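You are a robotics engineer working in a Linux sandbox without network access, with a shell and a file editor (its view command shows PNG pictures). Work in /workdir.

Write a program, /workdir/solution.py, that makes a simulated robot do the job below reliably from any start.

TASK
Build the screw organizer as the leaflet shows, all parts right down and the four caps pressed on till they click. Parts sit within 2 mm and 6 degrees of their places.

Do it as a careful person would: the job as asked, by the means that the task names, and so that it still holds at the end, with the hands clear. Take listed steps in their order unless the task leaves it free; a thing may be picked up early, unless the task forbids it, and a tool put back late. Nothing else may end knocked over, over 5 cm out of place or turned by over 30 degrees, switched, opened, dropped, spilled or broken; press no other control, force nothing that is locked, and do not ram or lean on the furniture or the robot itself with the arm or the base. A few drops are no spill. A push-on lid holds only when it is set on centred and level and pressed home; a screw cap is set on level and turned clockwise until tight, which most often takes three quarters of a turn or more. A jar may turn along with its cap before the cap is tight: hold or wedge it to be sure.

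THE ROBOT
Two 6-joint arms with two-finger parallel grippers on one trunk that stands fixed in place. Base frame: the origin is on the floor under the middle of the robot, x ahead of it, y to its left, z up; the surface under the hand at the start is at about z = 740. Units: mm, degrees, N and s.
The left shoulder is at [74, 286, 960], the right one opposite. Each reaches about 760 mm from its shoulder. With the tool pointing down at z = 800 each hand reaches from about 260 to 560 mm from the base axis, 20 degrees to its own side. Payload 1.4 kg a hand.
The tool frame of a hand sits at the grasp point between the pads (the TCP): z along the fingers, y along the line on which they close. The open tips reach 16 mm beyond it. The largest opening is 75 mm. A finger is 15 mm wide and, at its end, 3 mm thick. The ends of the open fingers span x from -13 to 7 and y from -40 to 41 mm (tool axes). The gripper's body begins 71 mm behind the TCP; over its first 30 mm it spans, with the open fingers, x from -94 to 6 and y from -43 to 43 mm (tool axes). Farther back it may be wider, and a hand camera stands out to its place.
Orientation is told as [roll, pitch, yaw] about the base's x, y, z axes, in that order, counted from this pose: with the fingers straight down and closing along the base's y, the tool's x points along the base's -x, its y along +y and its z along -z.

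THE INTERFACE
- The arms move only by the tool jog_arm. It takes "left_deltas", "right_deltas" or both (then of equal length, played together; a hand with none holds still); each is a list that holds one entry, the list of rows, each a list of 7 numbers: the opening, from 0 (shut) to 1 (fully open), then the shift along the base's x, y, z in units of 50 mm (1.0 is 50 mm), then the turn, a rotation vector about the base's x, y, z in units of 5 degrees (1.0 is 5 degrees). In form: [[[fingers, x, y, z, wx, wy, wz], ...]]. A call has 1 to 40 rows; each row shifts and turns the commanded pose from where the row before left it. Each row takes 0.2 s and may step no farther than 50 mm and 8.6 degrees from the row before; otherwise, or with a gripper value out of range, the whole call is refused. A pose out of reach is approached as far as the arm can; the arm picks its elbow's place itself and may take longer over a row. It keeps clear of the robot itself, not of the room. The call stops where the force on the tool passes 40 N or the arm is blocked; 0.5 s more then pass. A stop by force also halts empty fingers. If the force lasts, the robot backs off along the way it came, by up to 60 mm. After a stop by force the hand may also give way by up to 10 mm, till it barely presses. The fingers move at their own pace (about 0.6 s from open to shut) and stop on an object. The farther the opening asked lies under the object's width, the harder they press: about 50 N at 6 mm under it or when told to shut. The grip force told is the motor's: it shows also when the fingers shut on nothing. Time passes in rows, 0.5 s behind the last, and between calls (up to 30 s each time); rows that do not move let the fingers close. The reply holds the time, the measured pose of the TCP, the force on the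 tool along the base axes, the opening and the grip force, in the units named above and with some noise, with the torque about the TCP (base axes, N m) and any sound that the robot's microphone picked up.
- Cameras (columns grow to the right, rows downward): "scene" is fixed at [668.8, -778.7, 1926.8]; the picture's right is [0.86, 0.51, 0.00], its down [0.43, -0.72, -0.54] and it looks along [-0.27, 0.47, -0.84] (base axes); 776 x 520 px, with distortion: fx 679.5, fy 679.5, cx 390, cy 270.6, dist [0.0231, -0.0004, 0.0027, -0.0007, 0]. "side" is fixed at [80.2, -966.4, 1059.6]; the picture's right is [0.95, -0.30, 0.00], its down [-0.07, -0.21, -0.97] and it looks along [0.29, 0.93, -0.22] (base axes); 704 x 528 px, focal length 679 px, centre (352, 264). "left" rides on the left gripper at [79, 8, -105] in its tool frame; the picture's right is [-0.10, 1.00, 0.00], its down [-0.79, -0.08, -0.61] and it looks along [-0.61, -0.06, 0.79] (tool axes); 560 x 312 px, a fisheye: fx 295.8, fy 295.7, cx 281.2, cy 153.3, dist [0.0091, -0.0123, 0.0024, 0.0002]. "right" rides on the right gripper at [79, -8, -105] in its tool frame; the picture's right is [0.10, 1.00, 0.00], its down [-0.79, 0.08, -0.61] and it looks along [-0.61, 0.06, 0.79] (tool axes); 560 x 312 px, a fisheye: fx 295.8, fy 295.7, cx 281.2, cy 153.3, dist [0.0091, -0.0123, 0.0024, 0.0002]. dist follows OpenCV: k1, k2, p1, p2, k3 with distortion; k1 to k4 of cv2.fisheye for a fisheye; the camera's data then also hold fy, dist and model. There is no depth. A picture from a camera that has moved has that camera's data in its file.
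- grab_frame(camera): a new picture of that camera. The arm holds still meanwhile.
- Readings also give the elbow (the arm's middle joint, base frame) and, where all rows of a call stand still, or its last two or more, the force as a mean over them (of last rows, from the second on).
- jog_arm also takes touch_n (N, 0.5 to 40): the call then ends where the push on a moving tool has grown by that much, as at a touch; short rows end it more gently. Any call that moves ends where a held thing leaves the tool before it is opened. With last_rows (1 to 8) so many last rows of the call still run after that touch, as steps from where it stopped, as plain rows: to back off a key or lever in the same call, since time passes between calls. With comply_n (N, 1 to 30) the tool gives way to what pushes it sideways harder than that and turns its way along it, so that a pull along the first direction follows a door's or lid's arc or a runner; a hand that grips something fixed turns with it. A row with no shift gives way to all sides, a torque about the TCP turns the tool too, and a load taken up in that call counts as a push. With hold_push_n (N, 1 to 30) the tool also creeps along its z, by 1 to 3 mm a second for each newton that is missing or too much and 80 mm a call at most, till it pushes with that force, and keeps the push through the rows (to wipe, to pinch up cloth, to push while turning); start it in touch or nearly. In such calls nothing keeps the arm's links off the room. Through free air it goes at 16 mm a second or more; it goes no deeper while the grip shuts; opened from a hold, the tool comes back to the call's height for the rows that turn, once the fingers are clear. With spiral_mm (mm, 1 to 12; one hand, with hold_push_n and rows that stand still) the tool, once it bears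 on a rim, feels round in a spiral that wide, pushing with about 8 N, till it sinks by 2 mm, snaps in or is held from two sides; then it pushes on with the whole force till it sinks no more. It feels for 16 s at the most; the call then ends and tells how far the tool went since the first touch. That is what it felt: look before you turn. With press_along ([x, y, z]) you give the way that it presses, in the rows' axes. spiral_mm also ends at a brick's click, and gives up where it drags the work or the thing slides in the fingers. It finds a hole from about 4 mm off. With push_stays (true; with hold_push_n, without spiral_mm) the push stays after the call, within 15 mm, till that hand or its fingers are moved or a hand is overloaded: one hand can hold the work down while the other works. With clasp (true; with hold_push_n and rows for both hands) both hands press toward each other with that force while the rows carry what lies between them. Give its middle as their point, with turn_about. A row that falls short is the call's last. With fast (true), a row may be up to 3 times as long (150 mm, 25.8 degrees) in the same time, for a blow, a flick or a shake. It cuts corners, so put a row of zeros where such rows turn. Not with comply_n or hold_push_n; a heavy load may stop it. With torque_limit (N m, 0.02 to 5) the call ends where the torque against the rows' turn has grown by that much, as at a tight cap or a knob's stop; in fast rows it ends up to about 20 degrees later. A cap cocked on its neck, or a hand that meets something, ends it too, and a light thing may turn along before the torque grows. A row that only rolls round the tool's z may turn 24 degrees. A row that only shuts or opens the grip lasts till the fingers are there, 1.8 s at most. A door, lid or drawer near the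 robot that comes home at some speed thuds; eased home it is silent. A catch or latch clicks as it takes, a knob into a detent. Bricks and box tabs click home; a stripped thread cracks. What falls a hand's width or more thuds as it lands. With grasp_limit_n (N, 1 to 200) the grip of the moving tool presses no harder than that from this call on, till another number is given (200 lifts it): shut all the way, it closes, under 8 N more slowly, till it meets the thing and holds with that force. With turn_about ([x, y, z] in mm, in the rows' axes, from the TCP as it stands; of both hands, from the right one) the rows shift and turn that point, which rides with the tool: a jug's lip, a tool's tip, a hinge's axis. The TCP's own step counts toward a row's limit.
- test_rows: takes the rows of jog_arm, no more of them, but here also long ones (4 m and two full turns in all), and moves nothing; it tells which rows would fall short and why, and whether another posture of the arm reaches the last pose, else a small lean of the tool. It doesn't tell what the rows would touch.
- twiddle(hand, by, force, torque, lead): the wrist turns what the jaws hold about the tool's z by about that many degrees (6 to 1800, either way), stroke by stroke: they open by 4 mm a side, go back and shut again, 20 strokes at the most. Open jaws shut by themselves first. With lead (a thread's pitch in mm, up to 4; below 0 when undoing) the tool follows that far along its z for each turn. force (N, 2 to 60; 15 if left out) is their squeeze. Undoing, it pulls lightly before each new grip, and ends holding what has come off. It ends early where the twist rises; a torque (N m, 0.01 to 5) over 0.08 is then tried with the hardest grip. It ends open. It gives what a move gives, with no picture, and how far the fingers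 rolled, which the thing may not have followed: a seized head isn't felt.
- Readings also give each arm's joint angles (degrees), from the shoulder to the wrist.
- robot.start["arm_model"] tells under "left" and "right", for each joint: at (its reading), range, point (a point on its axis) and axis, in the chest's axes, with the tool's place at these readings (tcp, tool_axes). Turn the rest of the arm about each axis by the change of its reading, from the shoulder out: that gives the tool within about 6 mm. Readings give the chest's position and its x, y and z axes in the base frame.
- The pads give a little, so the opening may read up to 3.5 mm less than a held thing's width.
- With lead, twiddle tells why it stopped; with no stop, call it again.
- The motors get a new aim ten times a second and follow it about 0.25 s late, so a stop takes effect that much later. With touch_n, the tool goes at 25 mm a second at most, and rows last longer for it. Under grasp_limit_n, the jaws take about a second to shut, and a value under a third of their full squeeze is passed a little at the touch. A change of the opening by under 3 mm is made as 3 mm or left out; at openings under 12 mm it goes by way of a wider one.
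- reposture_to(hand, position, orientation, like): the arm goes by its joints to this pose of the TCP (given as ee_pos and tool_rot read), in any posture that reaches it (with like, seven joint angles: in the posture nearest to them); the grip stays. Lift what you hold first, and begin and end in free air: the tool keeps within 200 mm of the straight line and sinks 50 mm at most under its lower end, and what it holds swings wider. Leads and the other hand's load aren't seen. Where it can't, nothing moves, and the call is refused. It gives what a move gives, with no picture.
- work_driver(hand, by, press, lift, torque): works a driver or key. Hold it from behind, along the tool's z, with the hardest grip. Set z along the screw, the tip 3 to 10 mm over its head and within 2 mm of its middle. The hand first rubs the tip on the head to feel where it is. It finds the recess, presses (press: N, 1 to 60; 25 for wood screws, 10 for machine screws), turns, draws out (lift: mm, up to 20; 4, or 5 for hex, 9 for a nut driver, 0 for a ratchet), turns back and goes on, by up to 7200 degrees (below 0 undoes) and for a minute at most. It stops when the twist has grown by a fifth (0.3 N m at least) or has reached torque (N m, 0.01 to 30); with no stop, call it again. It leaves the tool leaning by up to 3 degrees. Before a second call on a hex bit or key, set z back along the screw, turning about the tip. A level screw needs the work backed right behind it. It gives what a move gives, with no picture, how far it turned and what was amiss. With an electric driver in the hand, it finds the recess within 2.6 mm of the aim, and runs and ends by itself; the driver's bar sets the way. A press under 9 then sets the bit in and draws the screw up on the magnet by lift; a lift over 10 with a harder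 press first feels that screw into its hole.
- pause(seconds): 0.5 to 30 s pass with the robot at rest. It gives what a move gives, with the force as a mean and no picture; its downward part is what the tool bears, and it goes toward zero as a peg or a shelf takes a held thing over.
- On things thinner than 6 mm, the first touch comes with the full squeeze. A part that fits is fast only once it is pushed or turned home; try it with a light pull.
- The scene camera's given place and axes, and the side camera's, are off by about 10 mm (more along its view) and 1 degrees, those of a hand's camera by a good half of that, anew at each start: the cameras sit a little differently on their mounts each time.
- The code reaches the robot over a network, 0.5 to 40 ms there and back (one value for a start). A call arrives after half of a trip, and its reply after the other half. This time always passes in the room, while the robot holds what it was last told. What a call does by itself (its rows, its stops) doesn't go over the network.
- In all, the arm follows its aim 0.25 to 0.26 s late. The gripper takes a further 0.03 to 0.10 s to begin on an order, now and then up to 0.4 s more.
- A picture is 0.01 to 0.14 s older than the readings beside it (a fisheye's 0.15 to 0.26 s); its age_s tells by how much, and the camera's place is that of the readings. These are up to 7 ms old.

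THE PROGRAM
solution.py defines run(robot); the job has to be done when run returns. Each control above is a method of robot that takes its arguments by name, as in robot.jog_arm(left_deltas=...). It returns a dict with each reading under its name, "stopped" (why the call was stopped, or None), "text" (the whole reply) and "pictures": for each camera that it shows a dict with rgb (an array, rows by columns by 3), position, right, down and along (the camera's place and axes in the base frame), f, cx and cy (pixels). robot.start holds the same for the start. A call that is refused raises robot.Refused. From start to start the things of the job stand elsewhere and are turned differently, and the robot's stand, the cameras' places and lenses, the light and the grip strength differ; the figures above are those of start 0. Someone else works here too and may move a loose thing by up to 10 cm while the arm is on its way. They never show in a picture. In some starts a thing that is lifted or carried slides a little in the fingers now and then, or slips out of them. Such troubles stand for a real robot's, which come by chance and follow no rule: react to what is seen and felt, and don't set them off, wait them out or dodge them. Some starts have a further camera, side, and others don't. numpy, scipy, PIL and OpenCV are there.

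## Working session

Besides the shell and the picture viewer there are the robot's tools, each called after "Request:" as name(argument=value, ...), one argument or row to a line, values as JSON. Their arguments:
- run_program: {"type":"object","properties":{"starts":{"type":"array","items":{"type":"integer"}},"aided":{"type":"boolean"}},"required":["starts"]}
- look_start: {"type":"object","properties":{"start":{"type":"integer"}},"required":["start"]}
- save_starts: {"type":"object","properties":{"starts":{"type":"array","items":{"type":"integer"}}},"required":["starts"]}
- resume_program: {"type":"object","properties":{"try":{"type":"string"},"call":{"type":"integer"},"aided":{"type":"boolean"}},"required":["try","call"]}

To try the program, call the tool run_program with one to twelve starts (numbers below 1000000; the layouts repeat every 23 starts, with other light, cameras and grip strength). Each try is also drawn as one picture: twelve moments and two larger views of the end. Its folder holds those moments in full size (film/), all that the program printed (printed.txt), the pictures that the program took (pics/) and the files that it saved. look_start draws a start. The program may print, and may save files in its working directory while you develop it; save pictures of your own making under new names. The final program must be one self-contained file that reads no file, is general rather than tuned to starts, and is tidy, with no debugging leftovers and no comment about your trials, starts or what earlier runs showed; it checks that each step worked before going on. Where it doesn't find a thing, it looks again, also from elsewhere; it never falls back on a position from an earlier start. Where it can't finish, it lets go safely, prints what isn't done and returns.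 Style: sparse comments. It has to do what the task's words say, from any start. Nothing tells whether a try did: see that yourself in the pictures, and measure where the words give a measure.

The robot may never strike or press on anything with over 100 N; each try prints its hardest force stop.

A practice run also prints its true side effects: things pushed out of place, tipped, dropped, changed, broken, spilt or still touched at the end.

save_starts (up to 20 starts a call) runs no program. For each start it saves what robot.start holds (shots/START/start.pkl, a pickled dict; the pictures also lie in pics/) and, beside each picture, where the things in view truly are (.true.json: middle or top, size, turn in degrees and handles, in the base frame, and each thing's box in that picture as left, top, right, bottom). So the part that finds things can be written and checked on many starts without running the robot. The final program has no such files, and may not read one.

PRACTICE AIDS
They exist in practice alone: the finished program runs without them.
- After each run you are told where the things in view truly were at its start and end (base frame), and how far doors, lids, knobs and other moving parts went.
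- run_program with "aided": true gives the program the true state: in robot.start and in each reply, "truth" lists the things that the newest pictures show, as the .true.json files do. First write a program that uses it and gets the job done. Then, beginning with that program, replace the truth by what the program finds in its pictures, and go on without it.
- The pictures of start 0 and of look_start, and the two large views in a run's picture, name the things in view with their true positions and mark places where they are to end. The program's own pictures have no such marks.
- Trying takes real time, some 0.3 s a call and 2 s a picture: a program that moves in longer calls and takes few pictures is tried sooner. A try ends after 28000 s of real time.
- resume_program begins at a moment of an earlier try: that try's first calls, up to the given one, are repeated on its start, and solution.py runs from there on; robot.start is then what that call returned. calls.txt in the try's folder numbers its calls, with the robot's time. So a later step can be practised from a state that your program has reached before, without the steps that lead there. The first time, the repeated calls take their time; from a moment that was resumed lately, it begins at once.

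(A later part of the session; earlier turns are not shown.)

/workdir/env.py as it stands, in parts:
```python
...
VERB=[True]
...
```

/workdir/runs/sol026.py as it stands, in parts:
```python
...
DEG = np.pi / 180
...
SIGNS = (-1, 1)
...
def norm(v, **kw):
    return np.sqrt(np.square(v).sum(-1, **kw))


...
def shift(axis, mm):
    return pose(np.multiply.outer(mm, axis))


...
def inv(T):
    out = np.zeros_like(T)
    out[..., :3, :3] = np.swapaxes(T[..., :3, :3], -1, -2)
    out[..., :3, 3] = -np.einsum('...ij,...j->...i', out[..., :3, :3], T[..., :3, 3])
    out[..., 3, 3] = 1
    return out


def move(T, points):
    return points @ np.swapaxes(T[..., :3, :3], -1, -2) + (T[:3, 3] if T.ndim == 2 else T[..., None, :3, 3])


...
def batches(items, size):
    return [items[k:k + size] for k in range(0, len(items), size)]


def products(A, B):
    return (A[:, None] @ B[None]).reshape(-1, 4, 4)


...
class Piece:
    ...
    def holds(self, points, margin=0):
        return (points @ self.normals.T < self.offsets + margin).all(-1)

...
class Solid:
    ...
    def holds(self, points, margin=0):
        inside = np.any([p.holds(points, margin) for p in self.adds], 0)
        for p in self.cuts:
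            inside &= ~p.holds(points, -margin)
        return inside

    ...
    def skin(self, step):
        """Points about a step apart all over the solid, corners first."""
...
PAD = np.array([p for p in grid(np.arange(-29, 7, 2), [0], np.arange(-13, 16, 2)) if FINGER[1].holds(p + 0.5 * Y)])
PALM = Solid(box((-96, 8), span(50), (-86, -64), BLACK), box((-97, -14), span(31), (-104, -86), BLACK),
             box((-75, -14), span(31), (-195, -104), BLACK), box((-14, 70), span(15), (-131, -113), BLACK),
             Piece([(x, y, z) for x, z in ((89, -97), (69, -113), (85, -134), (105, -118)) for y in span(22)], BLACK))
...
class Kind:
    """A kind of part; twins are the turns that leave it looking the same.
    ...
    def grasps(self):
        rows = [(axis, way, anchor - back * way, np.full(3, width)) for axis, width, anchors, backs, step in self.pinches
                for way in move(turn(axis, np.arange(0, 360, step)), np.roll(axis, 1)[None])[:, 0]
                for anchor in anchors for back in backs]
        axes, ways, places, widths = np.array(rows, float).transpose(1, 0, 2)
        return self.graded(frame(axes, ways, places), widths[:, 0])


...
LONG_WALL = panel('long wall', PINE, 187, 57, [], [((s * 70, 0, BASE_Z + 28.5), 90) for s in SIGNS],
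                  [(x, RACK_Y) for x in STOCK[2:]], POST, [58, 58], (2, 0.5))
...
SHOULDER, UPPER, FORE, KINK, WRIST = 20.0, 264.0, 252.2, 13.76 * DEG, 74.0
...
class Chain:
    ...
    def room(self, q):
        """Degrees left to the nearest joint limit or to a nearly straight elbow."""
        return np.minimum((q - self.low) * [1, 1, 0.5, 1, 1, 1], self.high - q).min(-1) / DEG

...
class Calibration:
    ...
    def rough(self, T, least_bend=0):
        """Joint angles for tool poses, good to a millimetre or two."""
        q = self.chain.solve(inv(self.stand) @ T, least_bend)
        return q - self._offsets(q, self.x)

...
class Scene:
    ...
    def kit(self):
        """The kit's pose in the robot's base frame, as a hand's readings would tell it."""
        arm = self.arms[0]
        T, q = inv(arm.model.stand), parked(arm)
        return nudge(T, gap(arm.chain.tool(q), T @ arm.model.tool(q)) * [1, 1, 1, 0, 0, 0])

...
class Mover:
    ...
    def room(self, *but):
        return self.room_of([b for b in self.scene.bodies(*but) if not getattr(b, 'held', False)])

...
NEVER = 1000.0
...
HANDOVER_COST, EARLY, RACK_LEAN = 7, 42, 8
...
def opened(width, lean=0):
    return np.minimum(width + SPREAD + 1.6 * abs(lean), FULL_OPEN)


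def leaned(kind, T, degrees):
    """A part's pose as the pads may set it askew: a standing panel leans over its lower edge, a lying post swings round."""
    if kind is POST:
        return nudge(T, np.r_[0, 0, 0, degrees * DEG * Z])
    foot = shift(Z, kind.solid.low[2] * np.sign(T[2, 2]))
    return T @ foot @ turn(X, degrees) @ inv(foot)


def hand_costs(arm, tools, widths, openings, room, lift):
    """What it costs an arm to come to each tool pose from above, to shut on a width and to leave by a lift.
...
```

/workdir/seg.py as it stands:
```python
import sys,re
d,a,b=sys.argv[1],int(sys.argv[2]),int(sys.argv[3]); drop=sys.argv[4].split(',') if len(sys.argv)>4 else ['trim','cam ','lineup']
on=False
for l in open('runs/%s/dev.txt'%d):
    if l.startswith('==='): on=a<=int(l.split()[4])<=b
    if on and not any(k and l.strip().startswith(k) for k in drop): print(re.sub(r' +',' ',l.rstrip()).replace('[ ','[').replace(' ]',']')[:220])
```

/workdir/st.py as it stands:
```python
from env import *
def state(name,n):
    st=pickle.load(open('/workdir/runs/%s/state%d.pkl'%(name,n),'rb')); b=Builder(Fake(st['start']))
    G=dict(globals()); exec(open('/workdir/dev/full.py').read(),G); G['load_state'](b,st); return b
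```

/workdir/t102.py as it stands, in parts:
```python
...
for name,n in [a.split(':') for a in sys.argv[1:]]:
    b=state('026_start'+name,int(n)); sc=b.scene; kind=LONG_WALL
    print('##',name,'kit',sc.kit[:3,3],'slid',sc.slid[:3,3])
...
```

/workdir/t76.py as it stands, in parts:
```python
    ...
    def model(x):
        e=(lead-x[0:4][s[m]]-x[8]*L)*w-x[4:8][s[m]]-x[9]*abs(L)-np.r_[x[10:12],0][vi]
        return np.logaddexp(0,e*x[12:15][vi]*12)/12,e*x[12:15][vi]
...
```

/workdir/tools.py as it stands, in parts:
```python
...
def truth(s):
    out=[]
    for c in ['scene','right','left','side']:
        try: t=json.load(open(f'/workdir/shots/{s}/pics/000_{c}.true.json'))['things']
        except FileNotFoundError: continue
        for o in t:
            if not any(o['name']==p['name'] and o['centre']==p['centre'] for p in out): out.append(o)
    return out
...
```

```bash
cd /workdir && cat > t103.py <<'E'
"""options for the far long wall with the relaxed grasp set, for several extra hauls"""
from st import *
VERB[0]=False
def graded(self,G,widths):
    def overlap(k):
        faces = (move(G[k], PAD + s * (widths[k, None, None] / 2 - 0.5) * Y) for s in SIGNS)
        return 4 * np.min([self.solid.holds(face).sum(1) for face in faces], 0)
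    area = np.concatenate([overlap(k) for k in batches(np.arange(len(G)), 200)])
    free=np.concatenate([~PALM.holds(move(inv(G[k]),self.solid.skin(8)),12).any(1) for k in batches(np.arange(len(G)),200)])
    ok = (area >= 30) & free
    G, widths, area = G[ok], widths[ok], area[ok]
    return G, widths, 25 / area + (33 / area) ** 4 + (norm(G[:, :2, 3]) / 70) ** 2 + 2 * (widths > 60)
n0=len(LONG_WALL.grasps[0]); del LONG_WALL.grasps; Kind.graded=graded; t=time.time(); print(n0,len(LONG_WALL.grasps[0]),time.time()-t)
for name,n,dx in [a.split(':') for a in sys.argv[1:]]:
    b=state('026_start'+name,int(n)); sc=b.scene; kind=LONG_WALL
    for a in sc.arms: a.model.kit=a.model.kit@shift(X,-float(dx))
    print('##',name,'kit',sc.kit[:3,3])
    site=kind.sites[1]; room=b.mover.room(*[p for p in sc.parts if p.kind is kind])
    G,widths,weak=kind.grasps
    for arm in sc.arms:
        for h,lean in [(0,0),(0,-2),(EARLY,0),(EARLY,-2),(EARLY,-4)]:
            poses=leaned(kind,shift(Z,h)@site,lean)@kind.twins
            tools=products(poses,G); W=np.tile(widths,4); wk=np.tile(weak,4)
            c=hand_costs(arm,tools,W,opened(W,lean),room,66-h)
            ok=np.flatnonzero(c<NEVER)
            if not len(ok): continue
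            bend=(arm.model.rough(shift(Z,66-h)@tools[ok])[:,2]-KINK)/DEG
            out=[]
            for least in (0,28,33,38):
                k=ok[bend>=least]
                if len(k):
                    j=k[np.argmin(c[k]+wk[k])]; t=inv(site)@tools[j]
                    out.append('%4.1f+%.1f b%2.0f x%3.0f z%2.0f t%3.0f%s'%(c[j],wk[j],bend[list(ok).index(j)],t[0,3],t[2,3]-h,np.degrees(np.arctan2(t[0,2],-t[2,2])),'u' if t[2,0]>0 else 'd'))
            print(arm.hand[0],'%2d %2d'%(h,lean),' | '.join(out))
E
python t103.py 158:553:0 158:553:7 148:473:7 145:651:7
```

```text
2012 2426 0.31868863105773926
## 158 kit [ 513.55 -225.26  734.95]
l 42  0  6.8+1.7 b20 x 89 z21 t-83d
l 42 -2  5.0+1.7 b24 x 89 z21 t-83d
l 42 -4  4.0+1.7 b27 x 89 z21 t-83d
r  0 -2  9.3+0.1 b 1 x 12 z20 t 15u
r 42 -4  4.6+0.0 b18 x  0 z-21 t  0d
## 158 kit [ 506.55 -225.21  735.  ]
l 42  0  4.1+1.7 b26 x 89 z21 t-83d |  5.3+1.7 b31 x 90 z20 t-90d
l 42 -2  3.3+1.7 b30 x 89 z21 t-83d |  3.3+1.7 b30 x 89 z21 t-83d
l 42 -4  2.8+1.7 b33 x 89 z21 t-83d |  2.8+1.7 b33 x 89 z21 t-83d
r  0  0 10.6+1.0 b 1 x 69 z26 t 22u
r  0 -2  5.5+0.1 b 7 x 12 z20 t 15u
r 42 -2  5.6+0.0 b15 x  0 z-21 t  0d
r 42 -4  2.3+0.0 b26 x  0 z-21 t  0d
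## 148 kit [ 503.86 -217.26  741.05]
l 42  0  1.4+1.5 b43 x 84 z20 t-83d |  1.4+1.5 b43 x 84 z20 t-83d |  1.4+1.5 b43 x 84 z20 t-83d |  1.4+1.5 b43 x 84 z20 t-83d
l 42 -2  1.4+1.5 b45 x 84 z20 t-83d |  1.4+1.5 b45 x 84 z20 t-83d |  1.4+1.5 b45 x 84 z20 t-83d |  1.4+1.5 b45 x 84 z20 t-83d
l 42 -4  1.4+1.3 b38 x 77 z22 t-75d |  1.4+1.3 b38 x 77 z22 t-75d |  1.4+1.3 b38 x 77 z22 t-75d |  1.4+1.3 b38 x 77 z22 t-75d
r  0  0  4.3+0.1 b11 x 12 z20 t 15u
r  0 -2  1.9+0.1 b23 x 10 z26 t 15u
r 42  0  4.3+0.1 b18 x 12 z-20 t  0d
r 42 -2  2.0+0.1 b27 x 12 z-21 t -0d |  2.3+0.0 b28 x  0 z-21 t  0d
r 42 -4  1.0+0.1 b34 x 12 z-21 t -0d |  1.0+0.1 b34 x 12 z-21 t -0d |  1.0+0.1 b34 x 12 z-21 t -0d
## 145 kit [ 490.86 -224.69  734.58]
l 42  0  2.2+1.7 b35 x 89 z21 t-82d |  2.2+1.7 b35 x 89 z21 t-82d |  2.2+1.7 b35 x 89 z21 t-82d |  3.9+1.7 b38 x 90 z20 t-90d
l 42 -2  1.9+1.7 b38 x 89 z21 t-83d |  1.9+1.7 b38 x 89 z21 t-83d |  1.9+1.7 b38 x 89 z21 t-83d |  2.7+1.8 b38 x 91 z 9 t-83d
l 42 -4  2.0+1.5 b38 x 84 z20 t-83d |  2.0+1.5 b38 x 84 z20 t-83d |  2.0+1.5 b38 x 84 z20 t-83d |  2.0+1.5 b38 x 84 z20 t-83d
r  0  0  5.6+0.1 b 3 x 12 z20 t 15u
r  0 -2  2.3+0.1 b22 x 12 z20 t 15u
r 42  0  5.1+0.0 b16 x  0 z-20 t  0d
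r 42 -2  2.3+0.1 b26 x 12 z-21 t  0d
r 42 -4  1.1+0.1 b33 x 12 z-21 t -0d |  1.1+0.1 b33 x 12 z-21 t -0d |  1.1+0.1 b33 x 12 z-21 t -0d
```

```bash
cd /workdir && python - <<'E'
from tools import *
for o in truth(7): print({k:v for k,v in o.items() if k not in('box',)})
E
ls runs/026_start148; grep -h "^kit " runs/026_start1{45,48,60}/dev.txt | awk '{ if ($0 !~ /\[ ?-?0\./) print }'; grep -h "  drag\|haul grip" runs/026_start1{45,48,60}/dev.txt | cut -c1-120 | head -70
```

```text
{'name': 'corner post', 'centre': [411.0, -270.0, 775.0], 'size': [24.0, 24.0, 70.0], 'yaw': -50.0, 'tilt': 0, 'foot_top_z': [740.0, 810.0]}
{'name': 'corner post', 'centre': [376.0, -317.0, 775.0], 'size': [24.0, 24.0, 70.0], 'yaw': -169.0, 'tilt': 0, 'foot_top_z': [740.0, 810.0]}
{'name': 'corner post', 'centre': [718.0, 123.0, 775.0], 'size': [24.0, 24.0, 70.0], 'yaw': 177.0, 'tilt': 0, 'foot_top_z': [740.0, 810.0]}
{'name': 'corner post', 'centre': [678.0, 43.0, 775.0], 'size': [24.0, 24.0, 70.0], 'yaw': 84.0, 'tilt': 0, 'foot_top_z': [740.0, 810.0]}
{'name': 'long wall', 'centre': [632.0, 90.0, 778.0], 'size': [187.0, 6.0, 57.0], 'yaw': -90.0, 'tilt': 0, 'foot_top_z': [749.0, 806.0]}
{'name': 'long wall', 'centre': [574.0, 90.0, 778.0], 'size': [187.0, 6.0, 57.0], 'yaw': -90.0, 'tilt': 0, 'foot_top_z': [749.0, 806.0]}
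{'name': 'short wall', 'centre': [516.0, 90.0, 778.0], 'size': [127.0, 6.0, 57.0], 'yaw': -90.0, 'tilt': 0, 'foot_top_z': [749.0, 806.0]}
{'name': 'short wall', 'centre': [458.0, 90.0, 778.0], 'size': [127.0, 6.0, 57.0], 'yaw': -90.0, 'tilt': 0, 'foot_top_z': [749.0, 806.0]}
{'name': 'long divider', 'centre': [574.0, -530.0, 777.0], 'size': [191.0, 6.0, 56.0], 'yaw': -90.0, 'tilt': 0, 'foot_top_z': [749.0, 805.0]}
{'name': 'cross divider', 'centre': [458.0, -530.0, 775.0], 'size': [131.0, 6.0, 52.0], 'yaw': -90.0, 'tilt': 0, 'foot_top_z': [749.0, 801.0]}
{'name': 'long divider', 'centre': [632.0, -530.0, 777.0], 'size': [191.0, 6.0, 56.0], 'yaw': -90.0, 'tilt': 0, 'foot_top_z': [749.0, 805.0]}
{'name': 'cross divider', 'centre': [516.0, -530.0, 775.0], 'size': [131.0, 6.0, 52.0], 'yaw': -90.0, 'tilt': 0, 'foot_top_z': [749.0, 801.0]}
{'name': 'post cap', 'centre': [458.0, -388.0, 762.0], 'size': [30.0, 30.0, 22.0], 'yaw': -90.0, 'tilt': 0, 'foot_top_z': [751.0, 773.0]}
{'name': 'post cap', 'centre': [516.0, -388.0, 762.0], 'size': [30.0, 30.0, 22.0], 'yaw': -90.0, 'tilt': 0, 'foot_top_z': [751.0, 773.0]}
{'name': 'post cap', 'centre': [574.0, -388.0, 762.0], 'size': [30.0, 30.0, 22.0], 'yaw': -90.0, 'tilt': 0, 'foot_top_z': [751.0, 773.0]}
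{'name': 'post cap', 'centre': [670.0, -321.0, 751.0], 'size': [30.0, 30.0, 22.0], 'yaw': 174.0, 'tilt': 34, 'foot_top_z': [732.0, 769.0]}
calls.pkl
calls.txt
dev.txt
film
film.png
pics
printed.txt
solution.py
state1034.pkl
state1067.pkl
state1136.pkl
state121.pkl
state156.pkl
state198.pkl
state236.pkl
state313.pkl
state380.pkl
state41.pkl
state426.pkl
state473.pkl
state546.pkl
state624.pkl
state696.pkl
state816.pkl
state85.pkl
state870.pkl
state925.pkl
state955.pkl
state997.pkl
kit [-18.84   0.35   0.    -0.     0.    -2.06] q 0.80 n 890
kit [-18.66  -1.93   0.     0.     0.     2.05] q 0.61 n 1125
kit [ 1.14 -0.13 -0.    0.    0.   -0.13] q 0.75 n 1144
kit [-18.78   0.71   0.    -0.    -0.    -2.11] q 0.77 n 807
kit [-17.16  -4.05   0.     0.    -0.     2.15] q 0.80 n 783
kit [ 1.13 -0.34  0.   -0.   -0.   -0.04] q 0.74 n 917
kit [-16.25   1.2    0.    -0.    -0.    -1.88] q 0.64 n 980
kit [-16.72  -2.67   0.     0.     0.     1.97] q 0.82 n 920
kit [-3.43  0.83  0.   -0.    0.    0.45] q 0.82 n 905
  haul grip 1.6222692495234634 right [ -70.   -168.     25.59] [ 0.82  0.   -0.57] [-15.8   35.23 137.91 -45.83 -12.83 -
  drag 12 [-0.74 -0.97 -0.27] [-19.62  -3.41  -4.02] [12.41  0.5  -3.68] 29.8
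  drag 14 [-2.31 -0.78 -0.26] [-22.38  -5.44  -5.68] [13.17  3.19 -6.41] 29.8
  drag 16 [-4.93 -0.54 -0.18] [-24.87  -5.64  -7.59] [13.    2.77 -6.29] 29.8
  drag 18 [-8.82  0.05 -0.65] [-27.54  -5.34  -9.31] [13.58  3.18 -5.46] 29.8
  drag 20 [-13.68   0.15  -0.36] [-30.36  -4.9  -11.89] [13.49  3.38 -5.92] 29.8
  drag 22 [-20.12   1.01  -0.54] [-33.93  -5.29 -14.19] [13.49  2.96 -5.09] 29.8
  drag 22 [-26.19   1.59  -0.44] [-36.31  -5.15 -15.7 ] [13.94  3.38 -5.58] 29.8
  haul grip 1.5572965692155565 right [-90.   168.    25.59] [ 0.82  0.   -0.57] [ 42.79  39.75 121.52 -25.41  34.93  29.
  drag 12 [-1.3   1.74  0.07] [-17.01  12.15   6.88] [10.43  1.79 -6.38] 35.9
  drag 14 [-2.69  2.    0.27] [-20.73  17.51   7.65] [12.8   1.76 -8.07] 35.9
  drag 16 [-6.28  1.28  0.38] [-21.63  20.14   7.42] [13.48  0.83 -7.83] 35.9
  drag 18 [-9.54  0.72  0.38] [-25.09  21.54   6.96] [14.2  -0.74 -9.26] 35.9
  drag 20 [-14.25  -0.51   0.37] [-27.08  23.4    6.28] [14.73 -1.77 -9.61] 35.9
  drag 22 [-19.12  -1.37   0.46] [-30.71  23.83   5.08] [14.13 -2.38 -9.64] 35.9
  drag 24 [-27.05  -1.93   0.43] [-31.3  24.3   4.2] [14.48 -2.21 -8.8 ] 35.9
  haul grip -1.5135581875801996 right [-90.   355.    25.59] [ 0.82  0.   -0.57] [59.93 58.9  76.96  9.77 44.79 44.25]
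  drag 12 [ 0.67 -0.85 -1.8 ] [ 22.08 -35.52 -26.83] [-7.59  4.11  9.12] 13.8
  drag 14 [ 1.05 -1.36 -2.17] [ 27.72 -43.46 -31.  ] [-11.29   2.6   11.45] 13.8
  drag 16 [ 1.37 -1.78 -2.55] [ 30.73 -49.17 -33.77] [-13.47   1.29  12.85] 13.8
  drag 18 [ 1.61 -2.11 -2.94] [ 34.09 -54.16 -36.13] [-14.88   0.85  14.11] 13.8
  drag 20 [ 2.03 -2.46 -3.04] [ 37.21 -59.02 -38.62] [-15.51   3.07  14.82] 13.8
  drag 22 [ 2.69 -3.04 -3.28] [ 40.04 -63.72 -40.83] [-18.45   0.27  16.31] 13.8
  haul grip -1.4964475762263594 right [-90.   355.    25.59] [ 0.82  0.   -0.57] [59.57 58.82 77.01  9.64 44.7  44.25]
  drag 12 [ 0.48 -1.58 -2.21] [ 22.88 -34.63 -26.32] [-8.61  2.09  8.43] 13.9
  drag 14 [ 0.99 -2.09 -2.85] [ 27.84 -43.04 -30.43] [-11.88   0.37  11.08] 13.9
  drag 16 [ 1.57 -2.45 -2.99] [ 31.11 -48.18 -33.21] [-12.82   2.7   12.81] 13.9
  drag 18 [ 2.17 -2.98 -3.1 ] [ 34.18 -53.12 -35.89] [-14.92   2.22  13.85] 13.9
  drag 20 [ 2.67 -3.33 -3.28] [ 37.6  -57.94 -37.92] [-16.76   1.53  15.17] 13.9
  drag 22 [ 3.17 -3.55 -3.67] [ 40.7  -63.05 -40.03] [-17.95   3.31  15.65] 13.9
  haul grip -1.5052619140877845 right [-90.   355.    25.59] [ 0.82  0.   -0.57] [59.72 58.84 77.01  9.63 44.64 44.33]
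  drag 12 [ 0.75 -1.42 -2.08] [ 22.26 -35.28 -26.44] [-8.29  3.28  8.13] 13.9
  drag 14 [ 1.17 -1.95 -2.57] [ 27.72 -43.08 -30.77] [-12.15   0.67  11.75] 13.9
  drag 16 [ 1.72 -2.19 -2.69] [ 30.66 -48.45 -33.8 ] [-13.58   2.31  12.65] 13.9
  drag 18 [ 2.07 -2.42 -2.91] [ 34.11 -53.39 -36.07] [-17.05  -1.43  14.76] 13.9
  drag 20 [ 2.49 -2.77 -2.97] [ 37.14 -58.19 -38.66] [-16.16   2.81  15.45] 13.9
  drag 22 [ 3.1  -3.09 -2.97] [ 40.14 -62.98 -40.87] [-17.2    3.24  16.57] 13.9
  haul grip -1.504855214174802 right [-90.   355.    25.59] [ 0.82  0.   -0.57] [59.61 59.13 76.44  9.87 44.61 44.28]
  drag 12 [ 0.65 -1.48 -2.19] [ 22.56 -35.19 -26.47] [-8.36  2.01  8.21] 13.9
  drag 14 [ 1.04 -2.04 -2.71] [ 27.77 -42.87 -30.68] [-11.71   0.63  11.72] 13.9
  drag 16 [ 1.62 -2.53 -2.91] [ 30.79 -48.04 -33.47] [-13.     3.    12.47] 13.9
  drag 18 [ 2.02 -2.72 -3.03] [ 34.26 -53.07 -35.89] [-14.5    1.97  13.77] 13.9
  drag 20 [ 2.59 -3.08 -3.18] [ 37.33 -57.77 -38.12] [-15.41   4.16  14.74] 13.9
  drag 22 [ 3.05 -3.19 -3.34] [ 40.51 -62.83 -40.44] [-17.55   2.84  16.37] 13.9
  drag 24 [ 3.5  -3.75 -3.49] [ 43.45 -67.61 -42.99] [-18.78   2.23  17.54] 13.9
  haul grip 1.8283793361978544 right [ -70.   -168.     25.59] [ 0.82  0.   -0.57] [-14.98  35.22 138.79 -47.68 -10.25  
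  haul grip 2.291768236902927 right [ -70.   -168.     25.59] [ 0.82  0.   -0.57] [-15.07  35.21 138.57 -47.63 -10.22  -
  drag 12 [-0.39 -0.11 -0.3 ] [-19.53  -3.66  -4.77] [11.17  0.18 -5.02] 29.9
  drag 14 [-1.28 -0.27 -0.48] [-22.89  -5.17  -6.23] [12.54  1.28 -6.12] 29.9
  drag 16 [-3.33  0.09 -0.49] [-24.88  -5.42  -8.03] [13.01  1.95 -6.21] 29.9
  drag 18 [-7.17  0.73 -0.48] [-26.93  -5.79 -10.13] [12.94  2.31 -5.42] 29.9
  drag 20 [-12.13   1.34  -0.45] [-30.05  -5.64 -12.48] [13.04  2.03 -6.05] 29.9
  drag 22 [-18.15   2.01  -0.43] [-34.15  -5.13 -15.28] [13.52  3.09 -5.28] 29.9
  drag 22 [-25.72   2.66  -0.42] [-34.47  -4.66 -16.47] [12.58  3.31 -4.94] 29.9
  haul grip 1.5205857952863298 left [-90.   168.    25.59] [ 0.82  0.   -0.57] [-53.2   46.56 104.13 -16.54 -38.4  -32.2
  drag 12 [-0.64 -2.49  0.83] [-18.64 -18.71  18.78] [ 8.79 -1.67 -7.9 ] 35.8
  drag 14 [-1.49 -3.77  1.03] [-24.35 -25.55  21.41] [10.15 -0.78 -9.87] 35.8
  drag 16 [-5.28 -5.43  1.26] [-25.25 -28.51  22.57] [ 11.7   -2.07 -10.27] 35.8
  drag 18 [-10.65  -7.62   1.09] [-27.54 -29.91  23.94] [ 13.02  -4.04 -10.9 ] 35.8
  drag 18 [-15.66  -8.94   1.15] [-28.32 -30.58  23.79] [ 13.    -3.43 -11.11] 35.8
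  drag 18 [-20.95 -10.68   1.38] [-28.44 -29.66  23.35] [ 13.35  -4.95 -11.37] 35.8
  drag 18 [-24.7  -11.79   1.48] [-30.43 -29.96  23.38] [ 13.65  -5.89 -11.76] 35.8
  haul grip -1.3583249034280547 right [-90.   355.    25.59] [ 0.82  0.   -0.57] [60.79 58.94 77.08  8.48 47.35 45.08]
  drag 12 [ 2.13 -2.74 -2.29] [ 22.01 -35.86 -26.94] [-9.38  0.85  9.17] 13.9
  drag 14 [ 2.71 -3.08 -2.23] [ 27.45 -43.73 -31.37] [-11.41   1.74  10.79] 13.9
  drag 16 [ 3.17 -3.31 -2.16] [ 30.57 -49.36 -33.95] [-13.     2.81  12.36] 13.9
  drag 18 [ 3.55 -3.86 -2.56] [ 33.85 -54.2  -35.99] [-15.09  -0.25  13.32] 13.9
  drag 20 [ 3.89 -4.41 -2.78] [ 36.99 -59.12 -38.59] [-15.18   3.19  14.26] 13.9
  drag 22 [ 4.23 -4.77 -3.14] [ 40.2  -64.12 -40.38] [-18.59   1.71  17.37] 13.9
  haul grip -1.3244881261589168 right [-90.   355.    25.59] [ 0.82  0.   -0.57] [60.61 58.96 76.94  8.58 47.3  45.15]
```

```bash
cd /workdir && for s in "148 624" "153 682" "160 823" "145 651" "158 1727"; do set -- $s; echo "#### $s"; python seg.py 026_start$1 $2 $2 'trim,cam ,travel,line ,lineup,bundle,regrip,sight,closed,meet,watcher' | cut -c1-190 | tail -9; done; echo; python seg.py 026_start153 503 503 'trim,cam ,travel,line ' | cut -c1-190 | tail -22;  python seg.py 026_start154 452 452 'trim,cam ,travel,line ' | cut -c1-190 | tail -12
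```

```text
#### 148 624
 LOCATE home [0.39 0.01 -0.23 -0.17 -0.06 -0.37] q 0.81 n 96 s 106 free [0.87 -0.33 -0.56 -0.09 0.03 -0.4] q 0.80 n 100 s 108
 RIVAL (np.float64(0.6622529818703803), np.float64(0.42551673848752974)) -9.966837953631455 96.5
holds long wall 14.7 [('right', [13.0, 0.0, 30.0], [0.19, -0.0, -0.98]), ('left', [-84.0, 0.0, -20.0], [0.99, -0.0, 0.13])]
holds long wall 0.5 [('left', [-83.0, 0.0, -21.0], [0.99, -0.0, 0.13])]
 DIP long wall 0 0 felt 5.0 seen 3.8 [1.4 0.19 -3.83] [0. 0.]
 DIP long wall 1 0 felt 10.5 seen 10.3 [0.96 -0.88 -10.31] [0. 0.]
 LOWER seen 41.2
 LOCATE home [-0.12 -0.53 -0.05 0.05 -0.24 -0.18] q 0.78 n 51 s 41 free [0.91 0.55 0.45 -0.32 -3.33 -0.2] q 0.78 n 47 s 42
 FINAL [-0.12 -0.53 -0.05 0.05 -0.24 -0.18]
#### 153 682
 RIVAL (np.float64(0.1951044500314643), np.float64(0.209720968635173)) -2.9316569151642398 123.0
holds long wall 12.3 [('left', [14.0, 0.0, 26.0], [-0.49, -0.0, -0.87]), ('right', [41.0, 0.0, -23.0], [-0.92, 0.0, 0.38])]
holds long wall -0.7 [('right', [42.0, -0.0, -24.0], [-0.92, 0.0, 0.4])]
 DIP long wall 0 0 felt 0.7 seen 0.6 [-0.61 -0.35 -0.65] [0. 0.]
 DIP long wall 0 0 felt 7.8 seen 6.8 [0.05 1.17 -6.83] [0. 0.]
 DIP long wall 1 0 felt 5.2 seen 5.3 [-1.51 -0.32 -5.32] [0. 0.]
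 LOWER seen 40.9
 LOCATE home [0.16 -1.6 -0.41 -0.18 -0.09 0.27] q 0.78 n 52 s 29 free [0.2 -0.79 -2.44 1.24 -1.43 -0.08] q 0.80 n 58 s 37
 FINAL [0.2 -0.79 -2.44 1.24 -1.43 -0.08]
#### 160 823
 LOCATE home [0.13 -0.01 -0.2 -0.27 -0.18 -0.32] q 0.82 n 87 s 107 free [0.55 -0.68 -0.54 -0.27 -0.27 -0.33] q 0.79 n 80 s 103
 RIVAL (np.float64(0.5073601068577253), np.float64(0.1794616292197057)) -8.243977256520111 87.5
holds long wall 12.3 [('right', [-62.0, 0.0, 23.0], [0.33, 0.0, -0.94]), ('left', [42.0, 0.0, 22.0], [-0.97, -0.0, -0.26])]
holds long wall -0.8 [('left', [43.0, 0.0, 22.0], [-0.97, -0.0, -0.25])]
 DIP long wall 0 0 felt 5.6 seen 6.3 [0.15 0.62 -6.33] [0. 0.]
 DIP long wall 1 0 felt 7.1 seen 7.8 [-0.22 -0.7 -7.84] [0. 0.]
 LOWER seen 38.8
 LOCATE home [-0.31 0.37 -0.26 0.13 -0.44 0.04] q 0.78 n 63 s 48 free [0.07 2.7 -0.71 -0.2 -0.77 -0.11] q 0.77 n 61 s 52
 FINAL [-0.31 0.37 -0.26 0.13 -0.44 0.04]
#### 145 651
 DIP long wall 1 2 felt 1.3 seen 0.8 [0.91 2.55 -0.77] [0.01 0.04]
 DIP long wall 1 3 felt -0.1 seen 0.4 [0.12 1.45 -0.36] [0.01 0.04]
 DIP long wall 1 3 felt 0.1 seen -0.0 [0.27 1.41 0.05] [0.01 0.04]
 DIP long wall 1 4 felt -2.1 seen -1.3 [-1.05 -1.72 1.33] [0.01 0.04]
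 DIP long wall 1 4 felt 5.4 seen 6.0 [-0.07 -0.77 -5.99] [0.01 0.04]
 LOWER seen 41.5
 PRESS 4 felt -2.8 seen -1.2 [1.29 -0.31 6.85] False
 LOCATE home [0.1 1.98 -0.28 -0.2 0.09 0.13] q 0.83 n 114 s 181 free [0.31 -0.67 -1.08 -0.06 0.05 0.09] q 0.83 n 101 s 180
 FINAL [0.1 1.98 -0.28 -0.2 0.09 0.13]
#### 158 1727
kit [0.47 -0.08 0. -0. 0. -0.01] q 0.82 n 1067
holds long wall 18.0 [('right', [13.0, 0.0, 30.0], [0.39, -0.0, -0.92]), ('left', [89.0, 0.0, 21.0], [-0.99, -0.0, -0.13])]
holds long wall 3.7 [('left', [91.0, 0.0, 22.0], [-0.99, -0.0, -0.15])]
 DIP long wall 0 0 felt 8.2 seen 8.3 [0.31 -0.42 -8.34] [0. 0.]
 DIP long wall 1 0 felt 9.1 seen 10.8 [3.54 -1.56 -10.83] [0. 0.]
 LOWER seen 38.6
 LOCATE home [-0.24 0.68 -0.01 -0.02 -0.33 -0.02] q 0.73 n 22 s 21 free [-2.48 -0.3 2.61 0.44 -0.27 0.57] q 0.73 n 26 s 23
 LOCATE home [-0.19 -1.14 0.08 0.02 -0.34 -0.04] q 0.77 n 67 s 100 free [-2.34 -0.46 2.84 0.45 -2.47 1.13] q 0.79 n 69 s 108
time is up

 lineup [1.77 2.91 0.81 2.57 -2.77 -1.94 0.34 0.06 0.1]
 bundle [0.8 0.81 0.7] [1.6 -0.02 0.17 -0.13 0.45 0.52] [0.04 -0.26 -0.22 0.32 -0.09 -0.23] [0.73 0.03 0.01 -0.04 0.86 0.53]
 lineup [1.86 0.93 0.86 1.57 -1.96 -0.96 0.41 0.09 0.05]
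 bundle [0.81 0.81 0.67] [1.47 -0.06 0.31 -0.29 0.41 0.62] [0.06 -0.33 -0.19 0.37 -0.11 -0.45] [0.82 0.16 0.05 -0.18 0.97 0.41]
 lineup [2.39 2.89 1.09 1.47 -2.06 -0.87 0.48 -0.1 -0.07]
 bundle [0.8 0.8 0.66] [1.47 0.06 0.15 -0.22 0.4 0.48] [0.04 -0.39 -0.21 0.41 -0. 0.04] [0.77 0.55 0.18 -0.53 0.83 1.31]
 lineup [3.29 3.87 1.47 2.04 -0.7 0.68 0.56 -0.18 -0.06]
 bundle [0.79 0.79 0.65] [1.04 0.23 -0.26 -0.42 0.38 0.62] [-0.02 -0.36 -0.33 0.4 -0.05 0.18] [0.55 0.56 0.17 -0.54 0.56 2.27]
 bundle [0.82 0.81 0.69] [1.78 -0.1 0.67 -0.18 0.49 0.45] [0.05 -0.47 -0.16 0.55 0.03 0.01] [0.61 0.09 0.03 -0.1 0.79 0.26]
 DIP long wall 1 0 felt -1.9 seen 0.9 [3.1 1.06 -0.86] [0. 0.]
 bundle [0.82 0.81 0.69] [1.57 0.01 0.51 -0.24 0.52 0.45] [0.06 -0.46 -0.16 0.55 0.04 -0.04] [0.57 0.1 0.04 -0.11 0.64 0.52]
 DIP long wall 1 0 felt 1.3 seen 1.4 [2.9 1.21 -1.44] [0. 0.]
 bundle [0.81 0.79 0.67] [0.78 0.18 -0.06 -0.31 -0.25 0.46] [-0.06 -0.53 -0.14 0.68 -0.17 0.38] [-0.35 -0.3 -0.06 0.35 -0.5 1.5]
 LOWER seen 44.6
 bundle [0.66 0.71 0.48] [0.12 0.48 -1.72 0.16 0.55 0.65] [-0.22 -2.28 -0.31 2.86 -0.58 0.2] [-0.49 0.59 0.23 -0.75 -0.28 -2.58]
 PRESS 4 felt 12.6 seen 15.4 [-6.62 2.84 6.11] False
 bundle [0.67 0.68 0.49] [0.35 0.16 -1.77 0.08 -0.12 1.07] [-0.19 -2.44 -0.44 3.1 -0.5 0.47] [-0.91 0.59 0.04 -0.79 -1.12 -0.64]
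 PRESS 9 felt 13.4 seen 14.9 [4.47 -0.55 14.55] False
 bundle [0.64 0.69 0.67] [0.06 0.46 -2.91 0.18 -0.83 1.07] [-0.19 -2.45 -0.43 3.12 -0.47 0.45] [-1.38 0.64 0.05 -0.78 -1.97 -0.3]
 PRESS 15 felt 12.3 seen 15.5 [-2.06 1.55 16.91] False
TROUBLE the long wall jams on its way down
kit [-0.05 -0.14 0. -0. -0. -0.] q 0.71 n 844
 lineup [3.42 19.56 9.25 51.92 5.26 8.29 1.24 0.57 -0.11]
 bundle [0.66 0.82 0.71] [3.3 0.19 0.12 0.07 2.98 -0.19] [0.08 0.22 -0.17 -0.16 0.21 0.44] [0.12 0.2 0.07 -0.07 -0.02 0.25]
 lineup [1.1 -5.55 3.41 4.86 -2.56 0.23 1.14 0.61 0.68]
 bundle [0.67 0.79 0.7] [2.93 0.52 0.03 0.16 2.89 -0.28] [0. 0.33 -0.14 -0.03 0.19 0.88] [0.02 0.21 0.05 -0.08 0. 0.33]
 lineup [-0.13 -0.25 -0.15 -1.08 -1.24 -0.58 0.27 0.07 -0.09]
 bundle [0.61 0.77 0.69] [3.03 0.47 -0.06 0.14 3.04 -0.23] [-0.16 0.27 -0.12 0. 0.09 0.25] [0.11 0.22 0.06 -0.13 0.03 0.35]
 DIP long wall 0 0 felt 6.4 seen 6.2 [0.6 1.38 -6.24] [0. 0.]
 watcher [0.72 0.8 0.85 0.87] 40 own 1.5
 regrip [-1.87 0.05 -1.53 -0.42 2.8 0.32] q 0.81 n 181 grip [2.72 0.43 -1.79 -0.29 5.84 0.07]
 bundle [0.81 0.8 0.5] [-0.29 0.29 -1.32 -0.29 5.89 0.11] [0.02 0.26 -0.08 -0.16 0.09 0.94] [0.12 -0.07 -0. 0.08 0.12 0.4]
TROUBLE the long wall has slid in the hand
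kit [0.01 0.14 -0. 0. 0. 0.01] q 0.76 n 600
```

```bash
cd /workdir && cat edit.py; cat dev/haul.py; cat t90.py | head -30; grep -n "SLID_LIMIT\|HAUL\b\|HAUL_WAY\|STRIDE\|HOLDER_OPENING\|FAR_X" src/*.py
```

```text
def sub(name,old,new,count=1):
    p='/workdir/src/'+name+'.py'; s=open(p).read()
    assert s.count(old)>=1,(name,old[:70],'missing'); assert count!=1 or s.count(old)==1,(name,old[:70],s.count(old))
    open(p,'w').write(s.replace(old,new))
def between(name,a,b,new):
    p='/workdir/src/'+name+'.py'; s=open(p).read()
    assert s.count(a)==1,(name,a,s.count(a)); i=s.index(a); j=s.index(b,i+len(a)) if b else len(s)
    open(p,'w').write(s[:i]+new+s[j:])
def run(robot):
    robot=Logged(robot); b=Builder(robot); sc=b.scene
    try:
        sc.find_kit(); b.looker.find_missing()
        note('kit at',sc.kit[:3,3])
        for goal in (-HAUL,):
            for _ in range(4 if goal else 2):
                s=b.stride(goal)
                if not s: break
                note('STRIDE',s[2:],'call',robot.n)
                try: b.handler.haul(*s)
                except Trouble as e: note('TROUBLE',e); b.get_clear()
                sc.follow_kit(); note('slid',gap(sc.slid,np.eye(4))/np.repeat([1,DEG],3),'call',robot.n)
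        for a in sc.arms: b.mover.park(a)
    except Exception:
        import traceback; note(traceback.format_exc())
from t38 import *
for s in (7,10,20,22):
    sc=world(s); mv=Mover(sc); pl=Planner(sc,mv)
    for p,site in zip([p for p in sc.parts if p.kind is POST],POST.sites): p.T=p.site=site; p.home=True
    print(s,kitc(s),[p.T[:2,3].round().tolist() for p in sc.parts if p.kind is CAP])
    for side in SIGNS: pl.haul_grip(side,-30)
    for kind in ORDER:
        for p,site in zip([p for p in sc.parts if p.kind is kind],kind.sites): p.T=p.site=site; p.home=True
    for a in sc.arms: a.model.slide(shift(X,-45))
    for side in SIGNS: pl.haul_grip(side,30)
src/h_plan.py:6:SPREAD, TIP, HOLDER_OPENING = 16, 16, 52
src/h_plan.py:8:FAR_X, HAUL, STRIDE, SLID_LIMIT = 520, 36, 24, 45
src/h_plan.py:9:HAUL_WAY = unit(X - 0.7 * Z)
src/h_plan.py:274:                in_the_way = hauling and on_table(cap) and -140 - HAUL < move(self.scene.slid, cap.T[:3, 3])[0] < 0
src/h_plan.py:294:        strain = norm(np.cross(tools[:, :3, :3] @ (TCP_IN_WRIST + WRIST * Z), HAUL_WAY)) / 20 - abs(y) / 60
src/h_plan.py:296:        widths = np.full(len(tools), HOLDER_OPENING)
src/k_handle.py:146:        arm.asked = HOLDER_OPENING
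src/k_handle.py:154:            arm.drag(np.sign(mm) * HAUL_WAY, abs(mm))
src/k_handle.py:156:            arm.set_fingers(HOLDER_OPENING)
src/p_main.py:84:        mm = np.clip(left[k], -STRIDE, STRIDE)
src/p_main.py:100:            stride = norm(move(self.scene.slid, ends) - ends).max() > SLID_LIMIT and self.stride(0)
src/p_main.py:121:            far = kind is LONG_DIVIDER and len(sites) == 2 and scene.kit[0, 3] - scene.slid[0, 3] > FAR_X
src/p_main.py:122:            stride = far and self.hauls < 6 and self.stride(-HAUL)
```

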